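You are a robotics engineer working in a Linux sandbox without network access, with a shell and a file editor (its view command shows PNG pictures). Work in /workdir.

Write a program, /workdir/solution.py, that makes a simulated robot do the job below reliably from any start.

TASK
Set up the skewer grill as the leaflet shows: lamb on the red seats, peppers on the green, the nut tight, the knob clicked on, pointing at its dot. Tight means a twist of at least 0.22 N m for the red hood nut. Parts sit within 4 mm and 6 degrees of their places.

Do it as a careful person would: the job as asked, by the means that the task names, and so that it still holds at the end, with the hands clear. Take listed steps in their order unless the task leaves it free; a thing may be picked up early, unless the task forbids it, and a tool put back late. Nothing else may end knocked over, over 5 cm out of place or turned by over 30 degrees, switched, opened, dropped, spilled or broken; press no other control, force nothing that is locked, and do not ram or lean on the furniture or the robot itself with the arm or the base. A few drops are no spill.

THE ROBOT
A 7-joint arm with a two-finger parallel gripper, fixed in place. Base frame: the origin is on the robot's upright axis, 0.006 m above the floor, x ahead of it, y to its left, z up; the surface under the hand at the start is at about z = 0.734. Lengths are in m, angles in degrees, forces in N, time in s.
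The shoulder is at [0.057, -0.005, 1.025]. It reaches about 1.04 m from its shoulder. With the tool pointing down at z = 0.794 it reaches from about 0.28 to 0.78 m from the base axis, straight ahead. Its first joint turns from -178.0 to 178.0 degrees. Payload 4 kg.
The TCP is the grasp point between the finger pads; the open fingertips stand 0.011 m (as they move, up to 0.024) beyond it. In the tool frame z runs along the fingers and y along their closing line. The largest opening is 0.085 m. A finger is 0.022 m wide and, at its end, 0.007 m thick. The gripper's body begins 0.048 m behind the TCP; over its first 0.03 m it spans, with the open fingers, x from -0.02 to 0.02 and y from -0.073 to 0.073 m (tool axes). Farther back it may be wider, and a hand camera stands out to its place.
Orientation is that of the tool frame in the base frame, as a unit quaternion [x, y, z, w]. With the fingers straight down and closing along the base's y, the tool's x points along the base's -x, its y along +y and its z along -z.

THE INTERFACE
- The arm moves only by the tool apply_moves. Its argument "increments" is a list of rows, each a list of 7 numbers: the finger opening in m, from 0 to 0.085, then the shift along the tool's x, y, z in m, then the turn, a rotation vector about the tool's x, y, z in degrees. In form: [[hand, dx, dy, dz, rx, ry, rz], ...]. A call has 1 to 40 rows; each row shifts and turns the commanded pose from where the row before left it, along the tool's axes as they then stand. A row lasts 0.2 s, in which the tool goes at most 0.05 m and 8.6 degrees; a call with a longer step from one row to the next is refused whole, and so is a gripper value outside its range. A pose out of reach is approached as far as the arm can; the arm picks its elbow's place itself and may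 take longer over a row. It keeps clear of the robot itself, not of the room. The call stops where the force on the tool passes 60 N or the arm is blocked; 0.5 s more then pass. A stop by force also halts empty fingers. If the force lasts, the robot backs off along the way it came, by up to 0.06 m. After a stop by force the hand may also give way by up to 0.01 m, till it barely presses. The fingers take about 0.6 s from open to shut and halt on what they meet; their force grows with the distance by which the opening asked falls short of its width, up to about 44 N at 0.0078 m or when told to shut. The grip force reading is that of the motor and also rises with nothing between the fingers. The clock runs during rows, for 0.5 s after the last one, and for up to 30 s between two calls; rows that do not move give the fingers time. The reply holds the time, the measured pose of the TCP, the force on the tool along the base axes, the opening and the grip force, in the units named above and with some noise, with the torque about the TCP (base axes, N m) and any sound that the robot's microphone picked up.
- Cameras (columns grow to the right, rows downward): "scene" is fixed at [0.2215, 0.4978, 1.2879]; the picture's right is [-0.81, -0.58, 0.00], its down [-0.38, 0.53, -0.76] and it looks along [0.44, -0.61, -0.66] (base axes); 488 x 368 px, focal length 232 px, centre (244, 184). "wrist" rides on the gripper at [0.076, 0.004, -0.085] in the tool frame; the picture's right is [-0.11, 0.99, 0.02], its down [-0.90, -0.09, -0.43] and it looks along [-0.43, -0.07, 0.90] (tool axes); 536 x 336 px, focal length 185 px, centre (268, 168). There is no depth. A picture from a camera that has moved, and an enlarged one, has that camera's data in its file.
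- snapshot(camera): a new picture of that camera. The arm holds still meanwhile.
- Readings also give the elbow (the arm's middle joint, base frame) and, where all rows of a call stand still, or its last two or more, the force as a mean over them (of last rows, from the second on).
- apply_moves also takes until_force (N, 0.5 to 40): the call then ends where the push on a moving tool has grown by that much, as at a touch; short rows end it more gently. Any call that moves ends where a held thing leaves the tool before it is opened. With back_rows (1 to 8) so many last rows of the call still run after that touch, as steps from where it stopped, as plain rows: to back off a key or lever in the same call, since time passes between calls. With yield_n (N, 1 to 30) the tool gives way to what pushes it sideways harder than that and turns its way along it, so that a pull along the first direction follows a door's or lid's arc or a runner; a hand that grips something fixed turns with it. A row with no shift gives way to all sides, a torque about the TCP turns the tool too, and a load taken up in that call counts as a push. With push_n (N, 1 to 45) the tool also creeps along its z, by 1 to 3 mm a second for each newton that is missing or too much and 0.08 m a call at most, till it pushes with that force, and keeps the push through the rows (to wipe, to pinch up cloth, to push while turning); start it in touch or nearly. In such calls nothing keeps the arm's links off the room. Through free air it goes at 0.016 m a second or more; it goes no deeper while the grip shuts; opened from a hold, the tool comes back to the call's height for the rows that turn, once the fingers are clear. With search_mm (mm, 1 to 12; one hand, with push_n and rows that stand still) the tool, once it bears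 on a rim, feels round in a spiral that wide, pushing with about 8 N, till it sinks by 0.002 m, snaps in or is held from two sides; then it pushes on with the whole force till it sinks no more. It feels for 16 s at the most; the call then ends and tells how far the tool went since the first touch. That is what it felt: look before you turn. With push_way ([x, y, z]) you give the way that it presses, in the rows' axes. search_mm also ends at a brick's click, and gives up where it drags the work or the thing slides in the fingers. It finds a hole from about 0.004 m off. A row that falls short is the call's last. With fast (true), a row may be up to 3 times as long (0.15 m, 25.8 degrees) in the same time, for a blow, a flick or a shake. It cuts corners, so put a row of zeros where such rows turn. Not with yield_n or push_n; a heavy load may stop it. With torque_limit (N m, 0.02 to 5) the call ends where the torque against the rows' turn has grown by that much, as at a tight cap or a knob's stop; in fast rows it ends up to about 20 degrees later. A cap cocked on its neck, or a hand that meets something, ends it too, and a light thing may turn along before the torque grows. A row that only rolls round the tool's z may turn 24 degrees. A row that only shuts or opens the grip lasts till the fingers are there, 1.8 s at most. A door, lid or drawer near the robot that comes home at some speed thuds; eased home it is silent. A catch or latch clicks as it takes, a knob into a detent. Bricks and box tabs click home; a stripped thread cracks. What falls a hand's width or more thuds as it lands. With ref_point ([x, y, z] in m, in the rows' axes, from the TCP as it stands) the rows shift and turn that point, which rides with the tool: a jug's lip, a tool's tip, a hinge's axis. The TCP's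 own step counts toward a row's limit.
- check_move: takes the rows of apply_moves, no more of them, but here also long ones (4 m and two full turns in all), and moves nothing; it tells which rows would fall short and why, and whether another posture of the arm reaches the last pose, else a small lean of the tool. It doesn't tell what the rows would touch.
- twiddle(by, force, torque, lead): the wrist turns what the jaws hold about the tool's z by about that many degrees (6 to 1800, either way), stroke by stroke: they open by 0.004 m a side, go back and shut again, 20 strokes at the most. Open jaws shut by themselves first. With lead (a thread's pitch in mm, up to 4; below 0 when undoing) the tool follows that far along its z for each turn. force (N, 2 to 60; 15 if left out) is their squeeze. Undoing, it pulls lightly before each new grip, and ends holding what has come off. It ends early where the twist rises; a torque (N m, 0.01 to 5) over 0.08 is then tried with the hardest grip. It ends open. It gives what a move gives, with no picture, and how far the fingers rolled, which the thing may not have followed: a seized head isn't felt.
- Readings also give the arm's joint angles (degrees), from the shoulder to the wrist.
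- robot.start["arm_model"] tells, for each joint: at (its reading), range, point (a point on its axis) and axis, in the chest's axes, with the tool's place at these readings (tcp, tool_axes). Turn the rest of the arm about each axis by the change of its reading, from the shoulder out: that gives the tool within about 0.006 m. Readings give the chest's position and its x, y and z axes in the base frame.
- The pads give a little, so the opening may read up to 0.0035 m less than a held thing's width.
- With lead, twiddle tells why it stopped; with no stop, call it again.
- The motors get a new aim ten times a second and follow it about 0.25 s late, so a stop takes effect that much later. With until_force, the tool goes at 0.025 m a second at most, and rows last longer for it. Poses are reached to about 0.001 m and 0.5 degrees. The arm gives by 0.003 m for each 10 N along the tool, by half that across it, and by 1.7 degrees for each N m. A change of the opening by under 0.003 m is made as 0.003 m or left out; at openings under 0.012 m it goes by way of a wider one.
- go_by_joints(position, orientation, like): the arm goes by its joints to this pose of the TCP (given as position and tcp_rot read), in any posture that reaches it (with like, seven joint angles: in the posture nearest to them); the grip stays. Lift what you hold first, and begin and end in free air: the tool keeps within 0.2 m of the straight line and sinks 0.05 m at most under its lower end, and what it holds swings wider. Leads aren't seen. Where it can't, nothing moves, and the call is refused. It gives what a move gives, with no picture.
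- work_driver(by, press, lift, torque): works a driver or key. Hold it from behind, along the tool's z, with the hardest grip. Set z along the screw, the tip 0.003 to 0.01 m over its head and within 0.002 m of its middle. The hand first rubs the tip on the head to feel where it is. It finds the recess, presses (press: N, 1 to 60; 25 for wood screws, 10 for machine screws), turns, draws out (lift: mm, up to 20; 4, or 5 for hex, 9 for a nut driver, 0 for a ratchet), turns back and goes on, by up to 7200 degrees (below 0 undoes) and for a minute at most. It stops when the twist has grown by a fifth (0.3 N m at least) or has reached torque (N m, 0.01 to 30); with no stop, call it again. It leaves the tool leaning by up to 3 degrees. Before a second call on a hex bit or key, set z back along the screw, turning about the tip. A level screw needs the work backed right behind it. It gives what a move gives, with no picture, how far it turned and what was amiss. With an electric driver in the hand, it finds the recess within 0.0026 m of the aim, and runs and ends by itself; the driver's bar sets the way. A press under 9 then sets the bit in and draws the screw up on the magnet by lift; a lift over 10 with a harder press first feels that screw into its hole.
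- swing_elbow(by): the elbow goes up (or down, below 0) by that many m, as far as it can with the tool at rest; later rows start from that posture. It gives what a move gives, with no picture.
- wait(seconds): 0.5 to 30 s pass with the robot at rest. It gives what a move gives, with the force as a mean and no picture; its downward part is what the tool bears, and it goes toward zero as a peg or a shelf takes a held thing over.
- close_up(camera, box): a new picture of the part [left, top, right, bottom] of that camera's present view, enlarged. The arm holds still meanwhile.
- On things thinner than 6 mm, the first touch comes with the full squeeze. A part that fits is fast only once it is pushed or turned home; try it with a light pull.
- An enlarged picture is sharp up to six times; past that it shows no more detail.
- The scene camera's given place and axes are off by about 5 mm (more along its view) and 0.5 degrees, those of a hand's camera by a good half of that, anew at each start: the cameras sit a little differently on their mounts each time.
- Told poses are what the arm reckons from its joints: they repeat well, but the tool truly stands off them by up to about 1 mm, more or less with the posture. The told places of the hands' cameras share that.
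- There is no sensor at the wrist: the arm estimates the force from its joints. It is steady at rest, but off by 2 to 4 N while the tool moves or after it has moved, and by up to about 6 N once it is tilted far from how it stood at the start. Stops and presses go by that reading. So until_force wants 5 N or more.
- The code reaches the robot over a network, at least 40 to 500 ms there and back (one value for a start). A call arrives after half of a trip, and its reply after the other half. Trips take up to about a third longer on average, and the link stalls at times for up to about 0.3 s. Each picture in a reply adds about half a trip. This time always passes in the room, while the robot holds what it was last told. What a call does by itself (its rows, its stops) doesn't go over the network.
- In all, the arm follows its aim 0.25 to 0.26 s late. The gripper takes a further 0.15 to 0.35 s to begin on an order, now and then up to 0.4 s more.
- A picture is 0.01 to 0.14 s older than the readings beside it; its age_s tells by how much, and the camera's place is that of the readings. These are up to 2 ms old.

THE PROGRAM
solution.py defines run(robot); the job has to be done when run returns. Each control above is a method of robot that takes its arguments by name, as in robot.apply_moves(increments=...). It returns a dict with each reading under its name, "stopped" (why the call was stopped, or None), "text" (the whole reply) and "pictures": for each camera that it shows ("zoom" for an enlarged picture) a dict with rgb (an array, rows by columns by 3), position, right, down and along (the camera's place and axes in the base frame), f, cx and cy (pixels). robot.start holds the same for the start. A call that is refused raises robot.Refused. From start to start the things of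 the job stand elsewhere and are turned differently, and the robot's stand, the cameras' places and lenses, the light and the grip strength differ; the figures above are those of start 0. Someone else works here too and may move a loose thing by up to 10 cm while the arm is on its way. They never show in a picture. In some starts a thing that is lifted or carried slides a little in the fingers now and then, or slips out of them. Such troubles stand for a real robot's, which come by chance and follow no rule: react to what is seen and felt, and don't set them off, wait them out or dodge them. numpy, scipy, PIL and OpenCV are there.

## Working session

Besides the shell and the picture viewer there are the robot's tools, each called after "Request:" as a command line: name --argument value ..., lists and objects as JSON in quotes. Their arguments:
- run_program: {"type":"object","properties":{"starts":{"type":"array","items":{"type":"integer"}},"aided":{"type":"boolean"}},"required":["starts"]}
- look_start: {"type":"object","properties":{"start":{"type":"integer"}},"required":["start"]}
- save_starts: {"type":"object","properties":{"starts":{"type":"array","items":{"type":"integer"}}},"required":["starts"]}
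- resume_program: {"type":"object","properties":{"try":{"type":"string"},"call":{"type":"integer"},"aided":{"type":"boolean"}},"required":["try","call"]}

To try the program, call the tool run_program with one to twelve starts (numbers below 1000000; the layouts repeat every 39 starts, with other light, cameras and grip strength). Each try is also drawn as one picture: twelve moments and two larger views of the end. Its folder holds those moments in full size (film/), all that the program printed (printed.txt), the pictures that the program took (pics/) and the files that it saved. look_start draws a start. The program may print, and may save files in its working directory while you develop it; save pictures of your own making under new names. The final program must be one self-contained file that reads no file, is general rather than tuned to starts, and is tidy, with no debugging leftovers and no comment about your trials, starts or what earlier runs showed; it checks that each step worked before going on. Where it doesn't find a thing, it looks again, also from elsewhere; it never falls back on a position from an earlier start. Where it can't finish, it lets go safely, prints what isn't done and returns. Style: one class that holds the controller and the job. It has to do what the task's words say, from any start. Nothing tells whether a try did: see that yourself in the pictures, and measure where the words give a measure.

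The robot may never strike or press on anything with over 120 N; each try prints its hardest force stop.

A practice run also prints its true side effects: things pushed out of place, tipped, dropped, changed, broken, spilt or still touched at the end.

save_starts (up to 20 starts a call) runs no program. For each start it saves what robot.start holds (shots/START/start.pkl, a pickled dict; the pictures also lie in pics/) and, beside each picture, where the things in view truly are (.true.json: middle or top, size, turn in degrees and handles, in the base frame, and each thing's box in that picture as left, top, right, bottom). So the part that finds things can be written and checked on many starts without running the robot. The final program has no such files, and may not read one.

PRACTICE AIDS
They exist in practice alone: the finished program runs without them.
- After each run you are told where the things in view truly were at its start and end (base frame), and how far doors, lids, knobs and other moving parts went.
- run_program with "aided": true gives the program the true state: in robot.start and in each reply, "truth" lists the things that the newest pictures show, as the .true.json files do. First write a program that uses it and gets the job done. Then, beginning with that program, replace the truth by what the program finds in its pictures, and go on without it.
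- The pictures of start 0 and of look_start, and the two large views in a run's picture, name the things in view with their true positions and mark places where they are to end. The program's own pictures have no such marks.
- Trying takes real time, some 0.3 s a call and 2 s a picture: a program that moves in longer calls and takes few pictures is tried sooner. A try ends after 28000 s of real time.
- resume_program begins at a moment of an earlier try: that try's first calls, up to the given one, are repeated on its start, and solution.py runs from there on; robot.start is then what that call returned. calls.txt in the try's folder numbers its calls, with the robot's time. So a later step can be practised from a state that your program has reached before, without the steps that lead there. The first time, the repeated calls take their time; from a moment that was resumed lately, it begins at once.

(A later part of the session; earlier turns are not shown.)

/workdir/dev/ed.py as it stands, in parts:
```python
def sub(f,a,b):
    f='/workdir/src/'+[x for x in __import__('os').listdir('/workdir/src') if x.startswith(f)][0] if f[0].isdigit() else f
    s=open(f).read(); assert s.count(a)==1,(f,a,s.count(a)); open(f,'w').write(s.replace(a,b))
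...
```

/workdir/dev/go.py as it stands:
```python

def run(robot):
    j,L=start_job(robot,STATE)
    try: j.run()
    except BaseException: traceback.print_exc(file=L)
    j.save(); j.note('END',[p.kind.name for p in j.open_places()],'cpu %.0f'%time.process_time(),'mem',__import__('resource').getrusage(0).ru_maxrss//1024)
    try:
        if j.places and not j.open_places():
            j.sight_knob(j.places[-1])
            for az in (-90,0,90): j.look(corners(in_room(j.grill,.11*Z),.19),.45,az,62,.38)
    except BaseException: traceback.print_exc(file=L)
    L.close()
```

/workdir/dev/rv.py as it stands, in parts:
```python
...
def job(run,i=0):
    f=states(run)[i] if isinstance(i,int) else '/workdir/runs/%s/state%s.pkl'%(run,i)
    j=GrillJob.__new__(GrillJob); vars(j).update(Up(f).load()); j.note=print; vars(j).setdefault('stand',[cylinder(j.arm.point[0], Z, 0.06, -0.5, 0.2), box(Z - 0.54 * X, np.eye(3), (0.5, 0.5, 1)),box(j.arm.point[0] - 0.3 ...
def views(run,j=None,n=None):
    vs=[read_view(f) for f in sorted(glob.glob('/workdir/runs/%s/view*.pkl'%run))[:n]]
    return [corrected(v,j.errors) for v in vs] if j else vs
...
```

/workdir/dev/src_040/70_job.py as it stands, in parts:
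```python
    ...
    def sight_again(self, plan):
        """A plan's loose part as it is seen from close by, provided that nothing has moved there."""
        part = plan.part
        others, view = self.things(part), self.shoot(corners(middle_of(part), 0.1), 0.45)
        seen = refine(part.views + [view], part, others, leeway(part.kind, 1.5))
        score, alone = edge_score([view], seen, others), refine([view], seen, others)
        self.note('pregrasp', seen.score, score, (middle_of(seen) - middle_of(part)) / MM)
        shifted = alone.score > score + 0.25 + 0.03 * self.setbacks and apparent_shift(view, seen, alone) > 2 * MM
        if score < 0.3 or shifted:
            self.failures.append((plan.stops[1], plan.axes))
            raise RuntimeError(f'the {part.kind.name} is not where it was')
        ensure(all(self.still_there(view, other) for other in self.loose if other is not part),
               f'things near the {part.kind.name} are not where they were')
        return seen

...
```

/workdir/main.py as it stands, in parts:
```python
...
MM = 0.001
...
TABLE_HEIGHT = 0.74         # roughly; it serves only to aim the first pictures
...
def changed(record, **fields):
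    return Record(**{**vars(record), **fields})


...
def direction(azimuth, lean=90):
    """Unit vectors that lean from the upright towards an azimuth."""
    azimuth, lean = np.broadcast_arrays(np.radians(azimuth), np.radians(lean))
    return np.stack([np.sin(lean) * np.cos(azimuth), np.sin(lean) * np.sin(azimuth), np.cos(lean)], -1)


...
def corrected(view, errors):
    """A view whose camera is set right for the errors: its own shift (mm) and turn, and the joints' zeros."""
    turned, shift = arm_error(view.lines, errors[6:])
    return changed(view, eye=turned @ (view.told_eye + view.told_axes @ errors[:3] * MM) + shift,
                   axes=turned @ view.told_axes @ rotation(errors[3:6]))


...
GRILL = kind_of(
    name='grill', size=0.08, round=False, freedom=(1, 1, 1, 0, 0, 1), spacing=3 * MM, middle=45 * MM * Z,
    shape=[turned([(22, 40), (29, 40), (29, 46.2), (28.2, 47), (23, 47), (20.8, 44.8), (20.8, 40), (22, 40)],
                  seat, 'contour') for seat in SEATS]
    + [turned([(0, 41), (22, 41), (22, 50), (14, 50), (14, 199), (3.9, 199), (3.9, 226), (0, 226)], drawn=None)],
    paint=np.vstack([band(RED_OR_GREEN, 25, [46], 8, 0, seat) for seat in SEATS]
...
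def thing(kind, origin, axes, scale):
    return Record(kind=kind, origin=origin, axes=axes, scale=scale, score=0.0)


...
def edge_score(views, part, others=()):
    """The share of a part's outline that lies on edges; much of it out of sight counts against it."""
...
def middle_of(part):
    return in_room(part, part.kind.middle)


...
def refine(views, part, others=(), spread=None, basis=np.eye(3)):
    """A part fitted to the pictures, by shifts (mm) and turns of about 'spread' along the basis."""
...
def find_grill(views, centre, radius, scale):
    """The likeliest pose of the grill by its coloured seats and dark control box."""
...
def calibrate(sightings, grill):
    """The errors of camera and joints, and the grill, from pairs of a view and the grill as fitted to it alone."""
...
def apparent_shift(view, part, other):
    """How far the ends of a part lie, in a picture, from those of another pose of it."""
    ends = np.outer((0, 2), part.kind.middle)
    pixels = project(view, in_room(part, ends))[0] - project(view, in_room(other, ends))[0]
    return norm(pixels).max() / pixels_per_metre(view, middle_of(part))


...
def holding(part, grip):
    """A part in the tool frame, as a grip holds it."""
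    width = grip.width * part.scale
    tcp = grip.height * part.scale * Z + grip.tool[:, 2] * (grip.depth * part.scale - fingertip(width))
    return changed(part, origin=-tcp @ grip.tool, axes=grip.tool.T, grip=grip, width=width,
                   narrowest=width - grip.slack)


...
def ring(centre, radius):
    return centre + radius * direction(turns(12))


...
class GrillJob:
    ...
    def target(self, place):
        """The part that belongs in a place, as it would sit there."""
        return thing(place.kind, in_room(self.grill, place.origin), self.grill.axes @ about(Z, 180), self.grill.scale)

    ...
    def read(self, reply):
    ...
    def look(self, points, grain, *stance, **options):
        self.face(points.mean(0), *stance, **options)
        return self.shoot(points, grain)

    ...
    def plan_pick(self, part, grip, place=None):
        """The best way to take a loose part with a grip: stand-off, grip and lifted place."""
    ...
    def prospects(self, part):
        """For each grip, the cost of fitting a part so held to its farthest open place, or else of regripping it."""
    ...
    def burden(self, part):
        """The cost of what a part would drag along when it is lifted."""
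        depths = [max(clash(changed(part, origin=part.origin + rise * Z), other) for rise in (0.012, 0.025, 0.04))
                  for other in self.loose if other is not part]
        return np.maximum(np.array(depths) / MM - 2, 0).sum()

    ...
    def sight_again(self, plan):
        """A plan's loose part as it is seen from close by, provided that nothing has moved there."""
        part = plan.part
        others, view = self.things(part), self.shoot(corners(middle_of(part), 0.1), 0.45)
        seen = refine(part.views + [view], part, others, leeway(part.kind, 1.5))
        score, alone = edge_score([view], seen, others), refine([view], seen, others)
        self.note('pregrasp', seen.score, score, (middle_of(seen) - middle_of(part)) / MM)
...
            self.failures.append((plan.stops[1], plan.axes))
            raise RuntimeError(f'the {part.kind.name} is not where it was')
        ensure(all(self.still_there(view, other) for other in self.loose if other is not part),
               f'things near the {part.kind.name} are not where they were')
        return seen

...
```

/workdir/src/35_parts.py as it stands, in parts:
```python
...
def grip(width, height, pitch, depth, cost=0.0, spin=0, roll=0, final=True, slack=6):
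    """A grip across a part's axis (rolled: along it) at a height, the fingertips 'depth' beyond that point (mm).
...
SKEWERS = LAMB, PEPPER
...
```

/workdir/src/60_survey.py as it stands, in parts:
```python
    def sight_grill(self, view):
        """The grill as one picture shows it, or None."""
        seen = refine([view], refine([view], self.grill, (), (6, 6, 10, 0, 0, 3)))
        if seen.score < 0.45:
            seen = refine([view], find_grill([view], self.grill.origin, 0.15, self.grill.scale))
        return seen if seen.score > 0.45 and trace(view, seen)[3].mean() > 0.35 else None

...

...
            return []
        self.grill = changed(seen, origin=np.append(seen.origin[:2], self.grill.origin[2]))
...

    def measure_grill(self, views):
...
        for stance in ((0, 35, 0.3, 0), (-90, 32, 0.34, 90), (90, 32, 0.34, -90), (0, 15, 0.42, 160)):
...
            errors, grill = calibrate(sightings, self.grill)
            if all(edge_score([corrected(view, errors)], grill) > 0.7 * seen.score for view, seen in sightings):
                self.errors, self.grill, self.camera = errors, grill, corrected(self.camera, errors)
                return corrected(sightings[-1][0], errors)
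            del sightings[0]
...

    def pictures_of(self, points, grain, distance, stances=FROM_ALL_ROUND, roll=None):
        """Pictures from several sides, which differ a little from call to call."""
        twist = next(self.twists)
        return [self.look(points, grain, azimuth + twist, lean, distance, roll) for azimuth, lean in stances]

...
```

```bash
cd /workdir; cat > /tmp/e.py <<'E'
exec(open('dev/ed.py').read())
s=open('src/60_survey.py').read()
a=s.index('    def measure_grill'); b=s.index('    def pictures_of(')
s=s[:a]+'''    def follow_grill(self, view):
        """Notes where a picture shows the grill; gives both as a list of one pair, or of none."""
        seen = self.sight_grill(view)
        if not seen:
            return []
        self.grill = changed(seen, origin=np.append(seen.origin[:2], self.grill.origin[2]))
        return [(view, seen)]

    def measure_grill(self, views):
        """Calibrates on the grill from these and closer pictures; it must have stood still for all but the first."""
        sightings = [sighting for view in views for sighting in self.follow_grill(view)]
        for stance in ((0, 35, 0.3, 0), (-90, 32, 0.34, 90), (90, 32, 0.34, -90), (0, 15, 0.42, 160)):
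            sightings += self.follow_grill(self.look(ring(middle_of(self.grill), 0.13), 0.5, *stance))
        while len(sightings) >= max(9 - self.setbacks // 2, 5):
            errors, grill = calibrate(sightings, self.grill)
            if all(edge_score([corrected(view, errors)], grill) > 0.7 * seen.score for view, seen in sightings):
                self.errors, self.grill, self.camera = errors, grill, corrected(self.camera, errors)
                return corrected(sightings[-1][0], errors)
            del sightings[0]
        raise RuntimeError('the pictures disagree on where the grill stands')

'''+s[b:]
open('src/60_survey.py','w').write(s)
sub('70','''        shifted = alone.score > score + 0.25 + 0.03 * self.setbacks and apparent_shift(view, seen, alone) > 2 * MM
        if score < 0.3 or shifted:
''','''        shift = apparent_shift(view, seen, alone)
        if self.setbacks >= 4 and alone.score > max(score + 0.15, 0.5) and shift < 5 * MM:
            seen = alone  # fresh looks from afar have done no better than this one
        elif score < 0.3 or (alone.score > score + 0.25 + 0.03 * self.setbacks and shift > 2 * MM):
''')
E
grep -q follow_grill src/60_survey.py || python /tmp/e.py; python final.py; ./dv.sh dev/go.py; cat > /tmp/cal2.py <<'E'
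exec(open('/workdir/dev/rv.py').read())
for r in ('053_start91','053_start88','053_start92','034_start87'):
    j=job(r,1); vs=views(r,None,12); e0,g0=j.errors,j.grill; j.setbacks=0
    view=vs[0]; centre=0.58*direction(12)+TABLE_HEIGHT*Z
    seen = refine([view], find_grill([view], centre, 0.4, 1.0))
    scale = (view.eye[2] - TABLE_HEIGHT) / (view.eye[2] - seen.origin[2])
    j.grill = thing(GRILL, view.eye + scale * (seen.origin - view.eye), seen.axes, scale)
    it=iter(vs[8:]); j.look=lambda *a:(print((j.grill.origin-g0.origin)/MM,end=''),next(it))[1]
    try: j.measure_grill(vs[:8]); print('\n',r,np.abs(j.errors-e0).max(),(j.grill.origin-g0.origin)/MM)
    except RuntimeError as e: print('\n',r,e)
E
python /tmp/cal2.py
```

```text
2181 lines; over 120: 0
[ 71.247 -38.686  -2.108][-1.446  0.594 -2.108][-2.712 -1.975 -2.108][ 0.175  0.931 -2.108]
 053_start91 the pictures disagree on where the grill stands
[ 0.229 -5.362  9.896][-1.467 -2.583  9.896][-0.963  2.493  9.896][ 1.117 -3.109  9.896]
 053_start88 0.02335134769912739 [ 0.011 -0.003 -0.018]
[-3.142 -7.561  5.235][-1.404  1.053  5.235][-1.256 -1.698  5.235][1.824 0.482 5.235]
 053_start92 0.014120711748624504 [-0.007  0.031  0.003]
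[-1.011 -4.823  6.078][0.602 1.456 6.078][-1.133  1.374  6.078][ 2.246 -1.237  6.078]
 034_start87 0.011101211695925928 [ 0.007 -0.006 -0.008]
```

Request:
run_program --starts '[91,96,97,99,101,103]'

```text
start 91: the program ran to its end; ended at 2268 s after 1124 calls; force stops 0; side effects: none; picture: runs/054_start91/film.png
truly, at the start (base frame, m): skewer grill middle [0.56, 0.064, 0.86], turned -81.0 degrees; drip cup middle [0.435, 0.464, 0.769], turned -39.0 degrees; drip cup middle [0.459, 0.352, 0.769], turned -142.0 degrees; drip cup middle [0.468, 0.253, 0.769], turned -112.0 degrees; drip cup middle [0.535, 0.449, 0.769], turned 122.0 degrees; drip cup middle [0.532, 0.332, 0.769], turned 4.0 degrees; drip cup middle [0.538, 0.261, 0.769], turned 24.0 degrees; lamb skewer middle [0.624, -0.074, 0.83], turned -89.0 degrees; pepper skewer middle [0.694, -0.232, 0.761], turned -43.0 degrees; lamb skewer middle [0.626, -0.122, 0.83], turned -120.0 degrees; pepper skewer middle [0.628, -0.257, 0.83], turned -97.0 degrees; lamb skewer middle [0.68, -0.151, 0.76], turned 163.0 degrees; pepper skewer middle [0.707, -0.335, 0.76], turned 126.0 degrees; heater guard middle [0.745, 0.334, 0.81], turned 77.0 degrees; grill hood middle [0.432, -0.174, 0.769], turned 21.0 degrees; red hood nut middle [0.674, 0.28, 0.765], turned -72.0 degrees
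truly, at the end (base frame, m): skewer grill middle [0.56, 0.064, 0.86], turned -81.0 degrees; drip cup middle [0.526, 0.092, 0.8], turned -24.0 degrees; drip cup middle [0.597, 0.003, 0.8], turned 128.0 degrees; drip cup middle [0.648, 0.045, 0.8], turned -127.0 degrees; drip cup middle [0.537, 0.027, 0.8], turned -97.0 degrees; drip cup middle [0.637, 0.109, 0.8], turned 149.0 degrees; lamb skewer middle [0.638, 0.113, 0.865], turned 169.0 degrees; lamb skewer middle [0.6, 0.0, 0.865], turned 22.0 degrees; pepper skewer middle [0.648, 0.042, 0.865], turned -108.0 degrees; lamb skewer middle [0.524, 0.088, 0.865], turned 138.0 degrees; pepper skewer middle [0.537, 0.022, 0.865], turned 161.0 degrees; heater guard middle [0.587, 0.067, 0.85], turned 94.0 degrees; grill hood middle [0.587, 0.068, 0.95], turned 91.0 degrees; red hood nut middle [0.586, 0.068, 0.977], turned 55.0 degrees; orange timer knob middle [0.458, 0.048, 0.788], turned -81.0 degrees; skewer board middle [0.497, -0.193, 0.763], turned -89.0 degrees
Mishap: the cup slipped out of the fingers.
Mishap: the lamb skewer is not where it was.
Mishap: the lamb skewer is not where it was.
The grill is set up.

start 96: the program ran to its end; ended at 2391 s after 1788 calls; force stops 0; side effects: none; picture: runs/054_start96/film.png
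truly, at the start (base frame, m): skewer grill middle [0.63, 0.029, 0.856], turned -78.0 degrees; drip cup middle [0.492, 0.374, 0.768], turned 112.0 degrees; drip cup middle [0.497, 0.281, 0.768], turned -126.0 degrees; drip cup middle [0.523, 0.229, 0.768], turned -10.0 degrees; drip cup middle [0.601, 0.349, 0.768], turned 29.0 degrees; drip cup middle [0.598, 0.284, 0.768], turned -31.0 degrees; drip cup middle [0.632, 0.235, 0.768], turned -122.0 degrees; lamb skewer middle [0.706, -0.112, 0.827], turned -91.0 degrees; pepper skewer middle [0.705, -0.247, 0.827], turned -72.0 degrees; lamb skewer middle [0.706, -0.155, 0.827], turned -74.0 degrees; pepper skewer middle [0.682, -0.287, 0.827], turned -96.0 degrees; lamb skewer middle [0.772, -0.173, 0.758], turned 17.0 degrees; pepper skewer middle [0.759, -0.387, 0.759], turned -29.0 degrees; heater guard middle [0.801, 0.344, 0.807], turned 61.0 degrees; grill hood middle [0.461, -0.169, 0.767], turned -109.0 degrees; red hood nut middle [0.707, 0.284, 0.763], turned -101.0 degrees
truly, at the end (base frame, m): skewer grill middle [0.63, 0.029, 0.856], turned -78.0 degrees; drip cup middle [0.609, -0.007, 0.797], turned 89.0 degrees; drip cup middle [0.716, 0.014, 0.797], turned 98.0 degrees; drip cup middle [0.595, 0.055, 0.797], turned -20.0 degrees; drip cup middle [0.669, -0.027, 0.797], turned -129.0 degrees; drip cup middle [0.702, 0.078, 0.797], turned -142.0 degrees; lamb skewer middle [0.595, 0.052, 0.861], turned -74.0 degrees; pepper skewer middle [0.713, 0.016, 0.861], turned 43.0 degrees; lamb skewer middle [0.7, 0.081, 0.861], turned 160.0 degrees; lamb skewer middle [0.669, -0.031, 0.861], turned 65.0 degrees; pepper skewer middle [0.606, -0.011, 0.86], turned 118.0 degrees; heater guard middle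 [0.655, 0.034, 0.847], turned 4.0 degrees; grill hood middle [0.655, 0.034, 0.945], turned -34.0 degrees; red hood nut middle [0.656, 0.035, 0.971], turned -150.0 degrees; orange timer knob middle [0.531, 0.008, 0.786], turned -79.0 degrees; skewer board middle [0.578, -0.225, 0.761], turned -91.0 degrees
Mishap: the cup was not gripped.
Mishap: the lamb skewer is not where it was.
Mishap: the pepper skewer is not where it was.
Mishap: the lamb skewer is not where it was.
Mishap: the lamb skewer is not where it was.
Mishap: the lamb skewer is not where it was.
Mishap: the pepper skewer is not where it was.
Mishap: the pepper skewer is not where it was.
Mishap: the lamb skewer is not where it was.
Mishap: the lamb skewer is not where it was.
Mishap: the lamb skewer is not where it was.
Mishap: the lamb skewer is not where it was.
Mishap: the lamb skewer is not where it was.
Mishap: the lamb skewer is not where it was.
Mishap: the pepper skewer is not where it was.
The grill is set up.

start 97: the program ran to its end; ended at 2142 s after 1385 calls; force stops 0; side effects: none; picture: runs/054_start97/film.png
truly, at the start (base frame, m): skewer grill middle [0.575, -0.013, 0.848], turned -99.0 degrees; drip cup middle [0.631, 0.348, 0.759], turned -173.0 degrees; drip cup middle [0.517, 0.262, 0.749], turned 11.0 degrees; drip cup middle [0.692, 0.132, 0.759], turned -101.0 degrees; drip cup middle [0.702, 0.277, 0.759], turned -69.0 degrees; drip cup middle [0.612, 0.27, 0.759], turned 96.0 degrees; drip cup middle [0.634, 0.179, 0.759], turned 114.0 degrees; lamb skewer middle [0.624, -0.172, 0.819], turned -95.0 degrees; pepper skewer middle [0.612, -0.308, 0.819], turned -105.0 degrees; lamb skewer middle [0.701, -0.244, 0.75], turned 155.0 degrees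; pepper skewer middle [0.608, -0.352, 0.819], turned -104.0 degrees; lamb skewer middle [0.741, -0.249, 0.75], turned 133.0 degrees; pepper skewer middle [0.672, -0.424, 0.751], turned -68.0 degrees; heater guard middle [0.853, 0.218, 0.799], turned -32.0 degrees; grill hood middle [0.435, -0.245, 0.759], turned -152.0 degrees; red hood nut middle [0.689, 0.205, 0.755], turned -151.0 degrees
truly, at the end (base frame, m): skewer grill middle [0.575, -0.013, 0.848], turned -99.0 degrees; drip cup middle [0.552, 0.024, 0.789], turned -20.0 degrees; drip cup middle [0.612, 0.045, 0.789], turned 34.0 degrees; drip cup middle [0.65, -0.056, 0.789], turned 79.0 degrees; drip cup middle [0.542, -0.04, 0.789], turned 107.0 degrees; drip cup middle [0.66, 0.007, 0.789], turned -130.0 degrees; drip cup middle [0.591, -0.079, 0.789], turned -3.0 degrees; lamb skewer middle [0.661, 0.004, 0.853], turned -70.0 degrees; pepper skewer middle [0.612, 0.048, 0.853], turned 147.0 degrees; lamb skewer middle [0.589, -0.083, 0.853], turned 138.0 degrees; pepper skewer middle [0.651, -0.06, 0.853], turned -54.0 degrees; lamb skewer middle [0.512, 0.258, 0.751], turned 111.0 degrees; pepper skewer middle [0.672, -0.424, 0.751], turned -68.0 degrees; heater guard middle [0.6, -0.017, 0.839], turned -26.0 degrees; grill hood middle [0.435, -0.245, 0.759], turned -152.0 degrees; red hood nut middle [0.65, 0.158, 0.755], turned -150.0 degrees
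Mishap: the cup slipped out of the fingers.
Mishap: the lamb skewer slipped out of the fingers.
Mishap: the lamb skewer slipped out of the fingers.
Not done: pepper skewer, lamb skewer, hood, nut, knob

start 99: the program ran to its end; ended at 1649 s after 1084 calls; force stops 0; side effects: none; picture: runs/054_start99/film.png
truly, at the start (base frame, m): skewer grill middle [0.471, 0.186, 0.842], turned -57.0 degrees; drip cup middle [0.402, 0.55, 0.759], turned 160.0 degrees; drip cup middle [0.368, 0.485, 0.759], turned -31.0 degrees; drip cup middle [0.353, 0.408, 0.759], turned 55.0 degrees; drip cup middle [0.483, 0.549, 0.759], turned -40.0 degrees; drip cup middle [0.466, 0.493, 0.759], turned 157.0 degrees; drip cup middle [0.441, 0.377, 0.759], turned 118.0 degrees; lamb skewer middle [0.608, 0.146, 0.75], turned -29.0 degrees; pepper skewer middle [0.776, -0.047, 0.751], turned 18.0 degrees; lamb skewer middle [0.749, 0.072, 0.749], turned 48.0 degrees; pepper skewer middle [0.694, -0.078, 0.815], turned -69.0 degrees; lamb skewer middle [0.604, -0.001, 0.758], turned 13.0 degrees; pepper skewer middle [0.794, -0.147, 0.751], turned -176.0 degrees; heater guard middle [0.659, 0.522, 0.796], turned -39.0 degrees; grill hood middle [0.503, -0.134, 0.758], turned 67.0 degrees; red hood nut middle [0.518, 0.429, 0.755], turned -179.0 degrees
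truly, at the end (base frame, m): skewer grill middle [0.471, 0.186, 0.842], turned -57.0 degrees; drip cup middle [0.524, 0.15, 0.787], turned 3.0 degrees; drip cup middle [0.464, 0.146, 0.787], turned 157.0 degrees; drip cup middle [0.518, 0.253, 0.787], turned 66.0 degrees; drip cup middle [0.431, 0.196, 0.787], turned 163.0 degrees; drip cup middle [0.458, 0.249, 0.787], turned -94.0 degrees; drip cup middle [0.552, 0.203, 0.787], turned 100.0 degrees; lamb skewer middle [0.525, 0.153, 0.847], turned 49.0 degrees; lamb skewer middle [0.429, 0.199, 0.847], turned -5.0 degrees; pepper skewer middle [0.551, 0.208, 0.847], turned -61.0 degrees; lamb skewer middle [0.515, 0.254, 0.847], turned 22.0 degrees; pepper skewer middle [0.462, 0.15, 0.847], turned -49.0 degrees; heater guard middle [0.491, 0.199, 0.834], turned -88.0 degrees; grill hood middle [0.491, 0.2, 0.927], turned 78.0 degrees; red hood nut middle [0.491, 0.199, 0.951], turned 39.0 degrees; orange timer knob middle [0.391, 0.133, 0.776], turned -56.0 degrees
Mishap: the cup was not gripped.
The grill is set up.

start 101: the program ran to its end; ended at 1438 s after 949 calls; force stops 0; side effects: none; picture: runs/054_start101/film.png
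truly, at the start (base frame, m): skewer grill middle [0.5, 0.276, 0.867], turned -62.0 degrees; drip cup middle [0.27, 0.615, 0.763], turned -82.0 degrees; drip cup middle [0.352, 0.488, 0.772], turned -106.0 degrees; drip cup middle [0.322, 0.416, 0.763], turned 157.0 degrees; drip cup middle [0.397, 0.573, 0.772], turned -65.0 degrees; drip cup middle [0.446, 0.504, 0.772], turned 64.0 degrees; drip cup middle [0.488, 0.45, 0.772], turned -54.0 degrees; lamb skewer middle [0.676, 0.134, 0.837], turned -83.0 degrees; pepper skewer middle [0.695, -0.008, 0.837], turned -90.0 degrees; lamb skewer middle [0.703, -0.054, 0.837], turned -83.0 degrees; pepper skewer middle [0.684, 0.087, 0.837], turned -83.0 degrees; lamb skewer middle [0.689, 0.04, 0.837], turned -83.0 degrees; pepper skewer middle [0.774, -0.045, 0.764], turned 14.0 degrees; heater guard middle [0.581, 0.632, 0.815], turned -128.0 degrees; grill hood middle [0.522, -0.08, 0.773], turned 117.0 degrees; red hood nut middle [0.463, 0.562, 0.768], turned 50.0 degrees
truly, at the end (base frame, m): skewer grill middle [0.501, 0.276, 0.867], turned -62.0 degrees; drip cup middle [0.593, 0.287, 0.805], turned -84.0 degrees; drip cup middle [0.556, 0.229, 0.805], turned -141.0 degrees; drip cup middle [0.561, 0.345, 0.805], turned -104.0 degrees; drip cup middle [0.457, 0.292, 0.805], turned -78.0 degrees; drip cup middle [0.493, 0.348, 0.805], turned 45.0 degrees; drip cup middle [0.489, 0.233, 0.805], turned -69.0 degrees; lamb skewer middle [0.561, 0.351, 0.873], turned -63.0 degrees; pepper skewer middle [0.491, 0.35, 0.873], turned 154.0 degrees; lamb skewer middle [0.561, 0.23, 0.873], turned -33.0 degrees; pepper skewer middle [0.592, 0.282, 0.873], turned 91.0 degrees; lamb skewer middle [0.462, 0.291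, 0.873], turned -64.0 degrees; pepper skewer middle [0.491, 0.228, 0.873], turned 80.0 degrees; heater guard middle [0.525, 0.289, 0.858], turned -178.0 degrees; grill hood middle [0.525, 0.289, 0.962], turned 118.0 degrees; red hood nut middle [0.525, 0.289, 0.99], turned -169.0 degrees
Mishap: the cup is not where it was.
The grill is set up.

start 103: the program ran to its end; ended at 1410 s after 914 calls; force stops 0; side effects: none; picture: runs/054_start103/film.png
truly, at the start (base frame, m): skewer grill middle [0.453, 0.271, 0.854], turned -82.0 degrees; drip cup middle [0.194, 0.388, 0.767], turned 120.0 degrees; drip cup middle [0.273, 0.416, 0.772], turned -97.0 degrees; drip cup middle [0.256, 0.363, 0.772], turned -99.0 degrees; drip cup middle [0.245, 0.547, 0.772], turned -138.0 degrees; drip cup middle [0.335, 0.469, 0.772], turned 85.0 degrees; drip cup middle [0.336, 0.409, 0.772], turned 30.0 degrees; lamb skewer middle [0.661, 0.211, 0.827], turned -65.0 degrees; pepper skewer middle [0.714, 0.097, 0.827], turned -80.0 degrees; lamb skewer middle [0.679, 0.173, 0.827], turned -65.0 degrees; pepper skewer middle [0.789, 0.089, 0.763], turned -20.0 degrees; lamb skewer middle [0.696, 0.135, 0.827], turned -65.0 degrees; pepper skewer middle [0.719, -0.037, 0.769], turned 111.0 degrees; heater guard middle [0.403, 0.663, 0.808], turned -74.0 degrees; grill hood middle [0.519, 0.013, 0.771], turned 162.0 degrees; red hood nut middle [0.427, 0.573, 0.764], turned 124.0 degrees
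truly, at the end (base frame, m): skewer grill middle [0.453, 0.271, 0.854], turned -82.0 degrees; drip cup middle [0.431, 0.237, 0.799], turned 2.0 degrees; drip cup middle [0.469, 0.334, 0.799], turned 4.0 degrees; drip cup middle [0.485, 0.216, 0.799], turned 121.0 degrees; drip cup middle [0.422, 0.297, 0.799], turned 0.0 degrees; drip cup middle [0.524, 0.311, 0.799], turned 95.0 degrees; drip cup middle [0.532, 0.253, 0.799], turned -49.0 degrees; lamb skewer middle [0.418, 0.296, 0.859], turned 152.0 degrees; pepper skewer middle [0.535, 0.251, 0.859], turned -45.0 degrees; lamb skewer middle [0.489, 0.214, 0.859], turned 114.0 degrees; pepper skewer middle [0.427, 0.239, 0.859], turned 43.0 degrees; lamb skewer middle [0.521, 0.309, 0.859], turned 167.0 degrees; pepper skewer middle [0.466, 0.337, 0.859], turned -57.0 degrees; heater guard middle [0.476, 0.274, 0.846], turned -78.0 degrees; grill hood middle [0.477, 0.274, 0.938], turned 176.0 degrees; red hood nut middle [0.477, 0.274, 0.962], turned -33.0 degrees
The grill is set up.
```

```bash
cd /workdir; ./lg 054_start97 054_start96 | cut -c1-150; ./lg 054_start91 054_start99 054_start101 054_start103 | grep -v "torque grew\|went\|searched\|top \|height" | cut -c1-190; tail -5 runs/054_start97/log.txt | cut -c1-200
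```

```text
== 054_start97 2475/2142 refused 2
#89 16 parts gri:0.00/0 lea:0.44/31
  ok: cup@89 cup@115 cup@143 cup@169
call 183 go_by_joints {'stopped': 'the held thing left the tool'} F [1.9, 2.8, 0.4]
#183 MISHAP the cup slipped out of the fingers
#232 found cup [0.663 0.238 0.765] 0.47 83
  ok: cup@232 cup@259 cup@286 gua@316 pep@346 lam@382
#395 hold 0.84 [11.2 -0.6 13.4] [-0. -0. 0.]
  ok: pep@423 lam*@461
call 478 go_by_joints {'stopped': 'the held thing left the tool', 'heard': 'thud'} F [1.0, 0.2, -3.4]
#478 MISHAP the lamb slipped out of the fingers
  ok: +l lam*@527
#540 hold 0.4 [-1.6 0.1 2.] [0. 0. 0.]
  ok: +l lam@572 lam*@613
#628 hold 0.42 [-1.8 -0.8 1.6] [-0. 0. -0.]
  ok: +l lam*@658 +l lam*@701 +l lam*@744 +l lam*@787 +l lam*@830
#843 hold 0.45 [-1.6 0.2 1.9] [0. 0. 0.]
  ok: +l lam*@873
#886 hold 0.45 [-1.8 0.2 1.4] [0. 0. 0.]
  ok: +l lam*@916
#929 hold 0.44 [-1.4 0.3 1.7] [0. 0. 0.]
  ok: +l lam*@959
#972 hold 0.42 [-1.7 0.3 1.4] [0. 0. 0.]
  ok: +l lam*@1002
#1015 hold 0.43 [-2. -0.1 1.7] [0. 0. 0.]
  ok: +l lam*@1045 +l lam*@1088 +l lam*@1131 +l lam*@1174 +l lam*@1217 +l lam*@1260 +l lam*@1303
#1316 hold 0.44 [-1.6 0.4 1.2] [0. 0. 0.]
  ok: +l lam*@1346
call 1357 {'row 6: the held thing left the tool'} F [0.7, 1.4, 0.8]
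#1357 MISHAP the lamb slipped out of the fingers
#1383 END ['pepper', 'lamb', 'hood', 'nut', 'knob'] cpu 387 mem 736
== 054_start96 3198/2357 refused 15
#89 16 parts gri:0.00/0 lea:0.38/31 boa:0.39/0 hoo:0.46/2
  ok: cup@89
#102 MISHAP the cup was not gripped
  ok: +c cup@150 cup@177
#182 pregrasp 0.51 0.33 [0.058 0.04 -0.188]
  ok: cup@201
#207 pregrasp 0.55 0.37 [-0.008 0.055 -0.027]
  ok: cup@228 cup@255
#273 hold 0.45 [0.39 0.047 0.998] [0.184 0.144 0.062]
#278 height 3.6
  ok: cup@282
#291 pregrasp 0.51 0.31 [0.101 0.08 -0.304]
#303 grill 0.43 831 [1.4 2.2 0.]
  ok: gua@311 lam@342
#349 pregrasp 0.53 0.18 [0.142 -0.173 -0.133]
#349 MISHAP the lamb is not where it was
  ok: pep@397
#401 pregrasp 0.49 0.29 [1.2 1.5 0.1]
#401 MISHAP the pepper is not where it was
#450 found pepper [0.684 -0.291 0.823] 0.45 3
  ok: pep@450
#454 pregrasp 0.5 0.34 [1.6 -0.8 -0.3]
  ok: lam@489
#494 pregrasp 0.5 0.22 [0. -0.028 -0.095]
#494 MISHAP the lamb is not where it was
#519 sits pepper 0.45 [0.5 -0.4 1.3] 1.28
  ok: lam@543
#547 pregrasp 0.52 0.09 [0.66 -0.511 0.105]
#547 MISHAP the lamb is not where it was
  ok: lam@595
...
#1534 searched -0.96
call 1623 {'row 12: the torque grew by the amount asked'} F [-0.9, 0.5, -0.7]
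call 1627 {'row 2: the torque grew by the amount asked'} F [-0.1, 0.0, -0.1]
call 1631 {'row 2: the torque grew by the amount asked'} F [-0.6, -0.3, -1.7]
  ok: kno@1636
#1661 height 8.48
call 1662 {'row 6: sank', 'went': [-0.0008, -0.0001, -0.0075]} F [1.9, -1.2, 0.3]
#1663 searched 0.98
#1680 pointer 0.72 [0.358 0.185 0.046] -2.98
#1702 pointer 0.62 [-0.9 -0.1 1.3] 0.31
#1707 top [0.305 -0.228 -0.505] 3.41 [-0.53 0. -0.848]
#1738 sits cup 0.39 [-0.1 1.1 -0.7] 1.23
#1740 END [] cpu 529 mem 734
#1752 pointer 0.62 [-0.251 0.435 0.097] 1.02
== 054_start91 2730/2215 refused 1
#89 16 parts gri:0.00/0
  ok: cup@89 cup@117 cup@144 cup@171 cup@199
call 214 go_by_joints {'stopped': 'the held thing left the tool', 'heard': 'thud'} F [0.0, -1.0, 2.9]
#214 MISHAP the cup slipped out of the fingers
  ok: +c cup@262 cup@289 gua@317 lam@349
#354 MISHAP the lamb is not where it was
  ok: pep@402 lam@437
#460 point 0.42 [-1.4 -0.8 -0.1]
  ok: lam@478 lam@517
#524 MISHAP the lamb is not where it was
  ok: lam@573
#598 grill 0.61 358 [-0.2 2.1 -0.]
  ok: pep*@611 +p pep@656 pep*@696 +p pep@744 hoo@809 nut@846
  ok: kno@987
#1027 pointer 0.72 [-0.419 0.395 0.032] -2.68
#1049 pointer 0.79 [-0.176 0.189 0.095] -0.14
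#1088 END [] cpu 281 mem 737
#1100 pointer 0.71 [-0.6 0.2 -1.] -0.64
== 054_start99 2444/1616 refused 4
#114 16 parts gri:0.00/0 lea:0.45/31 cup:0.49/1
  ok: cup@114 cup@140
#152 MISHAP the cup was not gripped
  ok: +c cup@200
#216 grill 0.5 436 [-0.7 -1.8 0.]
  ok: cup@224
#242 grill 0.42 662 [-2. 0.7 0.]
  ok: cup@249
#268 grill 0.45 634 [-0.4 -1.9 0.]
  ok: cup@276 cup@303 gua@331 pep@360 lam@395 pep@432 lam*@473 +l lam@521 pep*@568 +p pep@614 lam*@654 +l lam@701 hoo@768 nut@805
  ok: kno@940
#953 hold 0.82 [-0.199 0.126 0.087] [0. 3.5 -0.3]
#959 grill 0.25 741 [0.6 1.1 0.]
#983 pointer 0.57 [-0.527 -0.287 0.099] -2.88
#1007 pointer 0.7 [-0.175 -0.991 0.45] -0.22
#1045 sits cup 0.42 [-0.333 -0.214 0.241] 0.9
#1047 END [] cpu 372 mem 738
#1060 pointer 0.71 [-0. -1. -0.8] -0.76
== 054_start101 2327/1402 refused 5
#115 16 parts gri:0.00/0 lea:0.48/31 cup:0.48/1
  ok: cup@115
#121 pregrasp 0.48 0.04 [-0.032 -0.111 0.359]
#121 MISHAP the cup is not where it was
  ok: +c cup@169 cup@196 cup@222 cup@249 cup@274 cup@304 gua@334 lam@364 pep@400 lam@439 pep@478 lam@520 pep@557 hoo@623
  ok: nut@661
  ok: kno@802
#847 pointer 0.73 [-0.545 -0.482 0.452] -6.31
#870 pointer 0.72 [-0.666 -0.992 0.513] -1.19
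#910 END [] cpu 379 mem 737
#923 pointer 0.76 [-0.778 -0.462 -0.519] -0.57
== 054_start103 2270/1376 refused 8
#93 16 parts gri:0.00/0 lea:0.49/31 boa:0.49/0 cup:0.48/20
  ok: cup@93 cup@120 cup@151 cup@176 cup@203 cup@233 gua@262
#281 hold 0.82 [2.1 0.9 5.5] [-0.3 -4.7 0.3]
  ok: pep@292 lam@329 pep@368
#384 hold 0.44 [-0.2 -2.3 0.8] [-0. 0. 0.]
  ok: lam@409 lam@450 pep*@485 +p pep@529
  ok: hoo@608 nut@645
  ok: kno@793
#810 hold 0.78 [0.833 -0.042 -0.46] [-0.5 3.1 -0.8]
#811 grill 0.48 378 [1.8 -0. -0.]
#832 pointer 0.75 [0.063 -0.035 0.1] -1.01
#873 END [] cpu 315 mem 741
#886 pointer 0.75 [0.047 0.028 -0.971] -1.41
2469/2129 #1381 sits cup 0.63 [ 0.021  0.145 -0.137] 0.7
2469/2129 #1381 sits cup 0.6 [ 1.2 -0.4  0.1] 0.38
2469/2129 #1381 sits cup 0.6 [0.8 0.7 1. ] 0.62
2475/2142 #1383 state saved
2475/2142 #1383 END ['pepper skewer', 'lamb skewer', 'hood', 'nut', 'knob'] cpu 387 mem 736
```

```bash
cd /workdir; sed -n 36,68p src/35_parts.py; grep -n "def skewer" -A22 src/35_parts.py; sed -n '/^def postures/,$p' src/10_geometry.py; cat > /tmp/p97.py <<'E'
exec(open('/workdir/dev/rv.py').read())
j=job('054_start97','0701')
print(j.grill.origin,j.regrips,j.setbacks,len(j.failures))
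for p in j.places:
    if p.kind in SKEWERS: print(p.kind.name,j.target(p).origin,p.done)
for part in j.loose:
    print(part.kind.name,middle_of(part),part.axes[:,2])
    if part.kind in SKEWERS:
        place,opts=j.prospects(part); print(' burden',j.burden(part),'place',j.target(place).origin)
        for o in opts: print('   ',holding(part,o.grip).axes[:,2],o.grip.final,round(o.grip.cost,1),'fit %.1f'%o.cost,bool(o.place),'pick %.1f'%j.plan_pick(part,o.grip).cost)
E
python /tmp/p97.py; ./lg -a 613 750 054_start97 | grep PLAN
```

```text
                    lays=(0, 40, 90, 180), squeeze=OPEN)
    return Record(name=name, **{**defaults, **traits})


def grip(width, height, pitch, depth, cost=0.0, spin=0, roll=0, final=True, slack=6):
    """A grip across a part's axis (rolled: along it) at a height, the fingertips 'depth' beyond that point (mm).

    A positive pitch swings the part's foot towards the camera. A grip that is not 'final'
    serves only to lay the part down where it can be gripped better. The part may be
    narrower there than 'width' by up to 'slack'.
    """
    return Record(width=width * MM, height=height * MM, depth=depth * MM, cost=cost, final=final, slack=slack * MM,
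                  tool=about(Z, spin) @ about(Y, 180 - pitch) @ about(Z, roll))


def low_grip(width, height, pitch, lowest, **options):
    """A grip whose fingertips reach down to the height 'lowest'."""
    depth = (height - lowest - 11 * abs(np.sin(np.radians(pitch)))) / np.cos(np.radians(pitch))
    return grip(width, height, pitch, depth, **options)


def side_grips(width, height, depth, cost, spins=(0,)):
    """Grips for a short part that has fallen over; past a pitch of 90, it takes two turns to stand it up."""
    return [grip(width, height, pitch, depth, cost + (pitch / 40) ** 2, spin, final=False)
            for pitch in (-135, -90, -45, 45, 75, 135, 180) for spin in spins]


def end_grips(length, depth, cost, spins=(0,)):
    """Grips by top and foot, for a short part that has rolled up against something."""
    return [grip(length, length / 2, 90, depth, cost, spin, roll, final=False) for roll in (-90, 90) for spin in spins]


def handle_grip(pitch, beyond):
81:def skewer(name, food_colour, handle_colour, food):
82-    return kind_of(
83-        name=name, colours=[food_colour, VIVID], count=3, size=0.05, spacing=1.2 * MM, middle=70 * MM * Z,
84-        shape=[turned([(0, 0), (0.6, 0), (2.4, 5), (2.4, 120)], drawn='contour'),
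85-               turned([(0, 31), (15, 31), (18, 50), (18, 100), (16, 110), (0, 110)], drawn=None),
86-               turned([(0, 119), (4.7, 119), (6.1, 122), (6.1, 146.8), (4.7, 149.8), (0, 149.8)], drawn='contour')],
87-        paint=np.vstack(food + [band(handle_colour, 5, [121, 126, 131, 137, 143, 148]),
88-                                band(handle_colour, 3, [149], 3, 0)]),
89-        hull=[(3, 0, 31), (17, 31, 110), (6, 110, 150)], entry=27, squeeze=3.5 * MM, sure=0.45, lays=[90],
90-        grips=[handle_grip(pitch, beyond) for pitch in (37, 48, 59) for beyond in (8.5, 12)]
91-        + [handle_grip(pitch * side, 8) for pitch in (50, 70, 90, 110, 130) for side in (-1, 1) if pitch * side != 50]
92-        + [grip(12.6, 134, pitch, 12, cost=3, final=False) for pitch in (-25, 0, 25)]
93-        + [grip(39, height, pitch * side, 8, cost=6, final=False, slack=21)
94-           for height in (45, 70, 96) for pitch in (62, 90, 118) for side in (-1, 1)])
95-
96-
97-SEATS = 64 * direction(np.arange(30, 360, 60))
98-GRILL = kind_of(
99-    name='grill', size=0.08, round=False, freedom=(1, 1, 1, 0, 0, 1), spacing=3 * MM, middle=45 * MM * Z,
100-    shape=[turned([(22, 40), (29, 40), (29, 46.2), (28.2, 47), (23, 47), (20.8, 44.8), (20.8, 40), (22, 40)],
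101-                  seat, 'contour') for seat in SEATS]
102-    + [turned([(0, 41), (22, 41), (22, 50), (14, 50), (14, 199), (3.9, 199), (3.9, 226), (0, 226)], drawn=None)],
103-    paint=np.vstack([band(RED_OR_GREEN, 25, [46], 8, 0, seat) for seat in SEATS]
def postures(arm, positions, axes):
    """Joint angles (postures x poses x 7) for several elbow places and both ways of the wrist."""
    joints = np.array([inverse(arm, positions, axes, swivel) for swivel in (0, -30, 30, -60, 60)])
    flipped = joints * [1, 1, 1, 1, 1, -1, 1] + [0, 0, 0, 0, 180, 0, 180]
    return np.concatenate([joints, wrap(flipped)])


def strain(arm, joints):
    """How awkward postures are; infinite at the joints' ends."""
    room = np.minimum(joints - arm.limits[:, 0], arm.limits[:, 1] - joints)
    room[..., 3] = np.minimum(room[..., 3], (joints[..., 3] - 12) / 2)
    cost = (np.sum(np.maximum(1 - room / 22, 0) ** 2, -1) * 3 + np.abs(joints[..., 2]) / 100
            + (joints[..., 4] / 85) ** 4 + np.maximum(1 - np.abs(joints[..., 5]) / 25, 0) * 3
            + np.maximum(1 - room[..., 6] / 60, 0))
    return np.where(np.all(room > 5, -1), cost, np.inf)

[ 0.601 -0.016  0.733] 2 2 0
pepper skewer [ 0.541 -0.039  0.777] False
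lamb skewer [ 0.591 -0.079  0.777] True
pepper skewer [ 0.65  -0.056  0.777] True
lamb skewer [0.66  0.007 0.777] True
pepper skewer [0.61  0.047 0.777] True
lamb skewer [0.551 0.024 0.777] False
pepper skewer [ 0.669 -0.425  0.75 ] [ 0.849  0.526 -0.059]
 burden 0.0 place [ 0.541 -0.039  0.777]
    [-0.602  0.    -0.799] True 1.6 fit 0.2 True pick inf
    [-0.602  0.    -0.799] True 0.7 fit 0.3 True pick inf
    [-0.743  0.    -0.669] True 0.9 fit 0.3 True pick inf
    [-0.743  0.    -0.669] True 0.0 fit 0.3 True pick inf
    [-0.857  0.    -0.515] True 1.6 fit 0.3 True pick inf
    [-0.857  0.    -0.515] True 0.7 fit 0.3 True pick inf
    [ 0.766  0.    -0.643] False 2.0 fit 36.0 False pick inf
    [ 0.94   0.    -0.342] False 2.0 fit 36.0 False pick inf
    [-0.94   0.    -0.342] False 2.0 fit 36.0 False pick 16.5
    [ 1.  0. -0.] False 2.0 fit 36.0 False pick 4.7
    [-1.  0.  0.] False 2.0 fit 36.0 False pick 5.1
    [0.94  0.    0.342] False 2.0 fit 36.0 False pick 3.3
    [-0.94   0.     0.342] False 2.0 fit 36.0 False pick 3.3
    [0.766 0.    0.643] False 2.0 fit 36.0 False pick 3.3
    [-0.766  0.     0.643] False 2.0 fit 36.0 False pick 3.2
    [ 0.423  0.    -0.906] False 3 fit 36.0 False pick inf
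    [-0.  0. -1.] False 3 fit 36.0 False pick inf
    [-0.423  0.    -0.906] False 3 fit 36.0 False pick inf
    [ 0.883  0.    -0.469] False 6 fit 36.0 False pick inf
    [-0.883  0.    -0.469] False 6 fit 36.0 False pick inf
    [ 1.  0. -0.] False 6 fit 36.0 False pick inf
    [-1.  0.  0.] False 6 fit 36.0 False pick inf
    [0.883 0.    0.469] False 6 fit 36.0 False pick 26.8
    [-0.883  0.     0.469] False 6 fit 36.0 False pick 26.7
    [ 0.883  0.    -0.469] False 6 fit 36.0 False pick inf
    [-0.883  0.    -0.469] False 6 fit 36.0 False pick inf
    [ 1.  0. -0.] False 6 fit 36.0 False pick 7.3
    [-1.  0.  0.] False 6 fit 36.0 False pick 7.7
    [0.883 0.    0.469] False 6 fit 36.0 False pick 7.4
    [-0.883  0.     0.469] False 6 fit 36.0 False pick 7.3
    [ 0.883  0.    -0.469] False 6 fit 36.0 False pick inf
    [-0.883  0.    -0.469] False 6 fit 36.0 False pick inf
    [ 1.  0. -0.] False 6 fit 36.0 False pick 7.8
    [-1.  0.  0.] False 6 fit 36.0 False pick 8.1
    [0.883 0.    0.469] False 6 fit 36.0 False pick 7.6
    [-0.883  0.     0.469] False 6 fit 36.0 False pick 7.5
hood [ 0.436 -0.244  0.758] [ 0.018 -0.008  1.   ]
knob [0.806 0.145 0.745] [-0.022 -0.     1.   ]
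nut [0.689 0.205 0.754] [-0.016  0.031  0.999]
lamb skewer [0.516 0.264 0.752] [-0.876 -0.465 -0.126]
 burden 0.0 place [0.551 0.024 0.777]
    [-0.602  0.    -0.799] True 1.6 fit 0.3 True pick inf
    [-0.602  0.    -0.799] True 0.7 fit 0.3 True pick inf
    [-0.743  0.    -0.669] True 0.9 fit 0.4 True pick inf
    [-0.743  0.    -0.669] True 0.0 fit 0.4 True pick inf
    [-0.857  0.    -0.515] True 1.6 fit 0.5 True pick inf
    [-0.857  0.    -0.515] True 0.7 fit 0.5 True pick inf
    [ 0.766  0.    -0.643] False 2.0 fit 36.0 False pick inf
    [ 0.94   0.    -0.342] False 2.0 fit 36.0 False pick 4.5
    [-0.94   0.    -0.342] False 2.0 fit 36.0 False pick 4.5
    [ 1.  0. -0.] False 2.0 fit 36.0 False pick 3.7
    [-1.  0.  0.] False 2.0 fit 36.0 False pick 2.7
    [0.94  0.    0.342] False 2.0 fit 36.0 False pick 3.9
    [-0.94   0.     0.342] False 2.0 fit 36.0 False pick 2.2
    [0.766 0.    0.643] False 2.0 fit 36.0 False pick 5.6
    [-0.766  0.     0.643] False 2.0 fit 36.0 False pick 2.5
    [ 0.423  0.    -0.906] False 3 fit 36.0 False pick inf
    [-0.  0. -1.] False 3 fit 36.0 False pick inf
    [-0.423  0.    -0.906] False 3 fit 36.0 False pick inf
    [ 0.883  0.    -0.469] False 6 fit 36.0 False pick 7.5
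    [-0.883  0.    -0.469] False 6 fit 36.0 False pick 7.2
    [ 1.  0. -0.] False 6 fit 36.0 False pick 7.8
    [-1.  0.  0.] False 6 fit 36.0 False pick 6.2
    [0.883 0.    0.469] False 6 fit 36.0 False pick 9.7
    [-0.883  0.     0.469] False 6 fit 36.0 False pick 6.7
    [ 0.883  0.    -0.469] False 6 fit 36.0 False pick 8.0
    [-0.883  0.    -0.469] False 6 fit 36.0 False pick 7.5
    [ 1.  0. -0.] False 6 fit 36.0 False pick 7.8
    [-1.  0.  0.] False 6 fit 36.0 False pick 6.2
    [0.883 0.    0.469] False 6 fit 36.0 False pick 8.5
    [-0.883  0.     0.469] False 6 fit 36.0 False pick 6.2
    [ 0.883  0.    -0.469] False 6 fit 36.0 False pick 8.7
    [-0.883  0.    -0.469] False 6 fit 36.0 False pick 8.0
    [ 1.  0. -0.] False 6 fit 36.0 False pick 7.7
    [-1.  0.  0.] False 6 fit 36.0 False pick 6.3
    [0.883 0.    0.469] False 6 fit 36.0 False pick 8.1
    [-0.883  0.     0.469] False 6 fit 36.0 False pick 6.2
#613 PLAN lamb [0.576 0.296 0.762] 3.33 None [-0.94 0. 0.342]
#658 PLAN lamb [0.575 0.297 0.759] 15.13 None [-0.94 0. 0.342]
#701 PLAN lamb [0.577 0.296 0.76] 27.13 None [-0.94 0. 0.342]
#744 PLAN lamb [0.577 0.297 0.761] 39.16 None [-0.94 0. 0.342]
```

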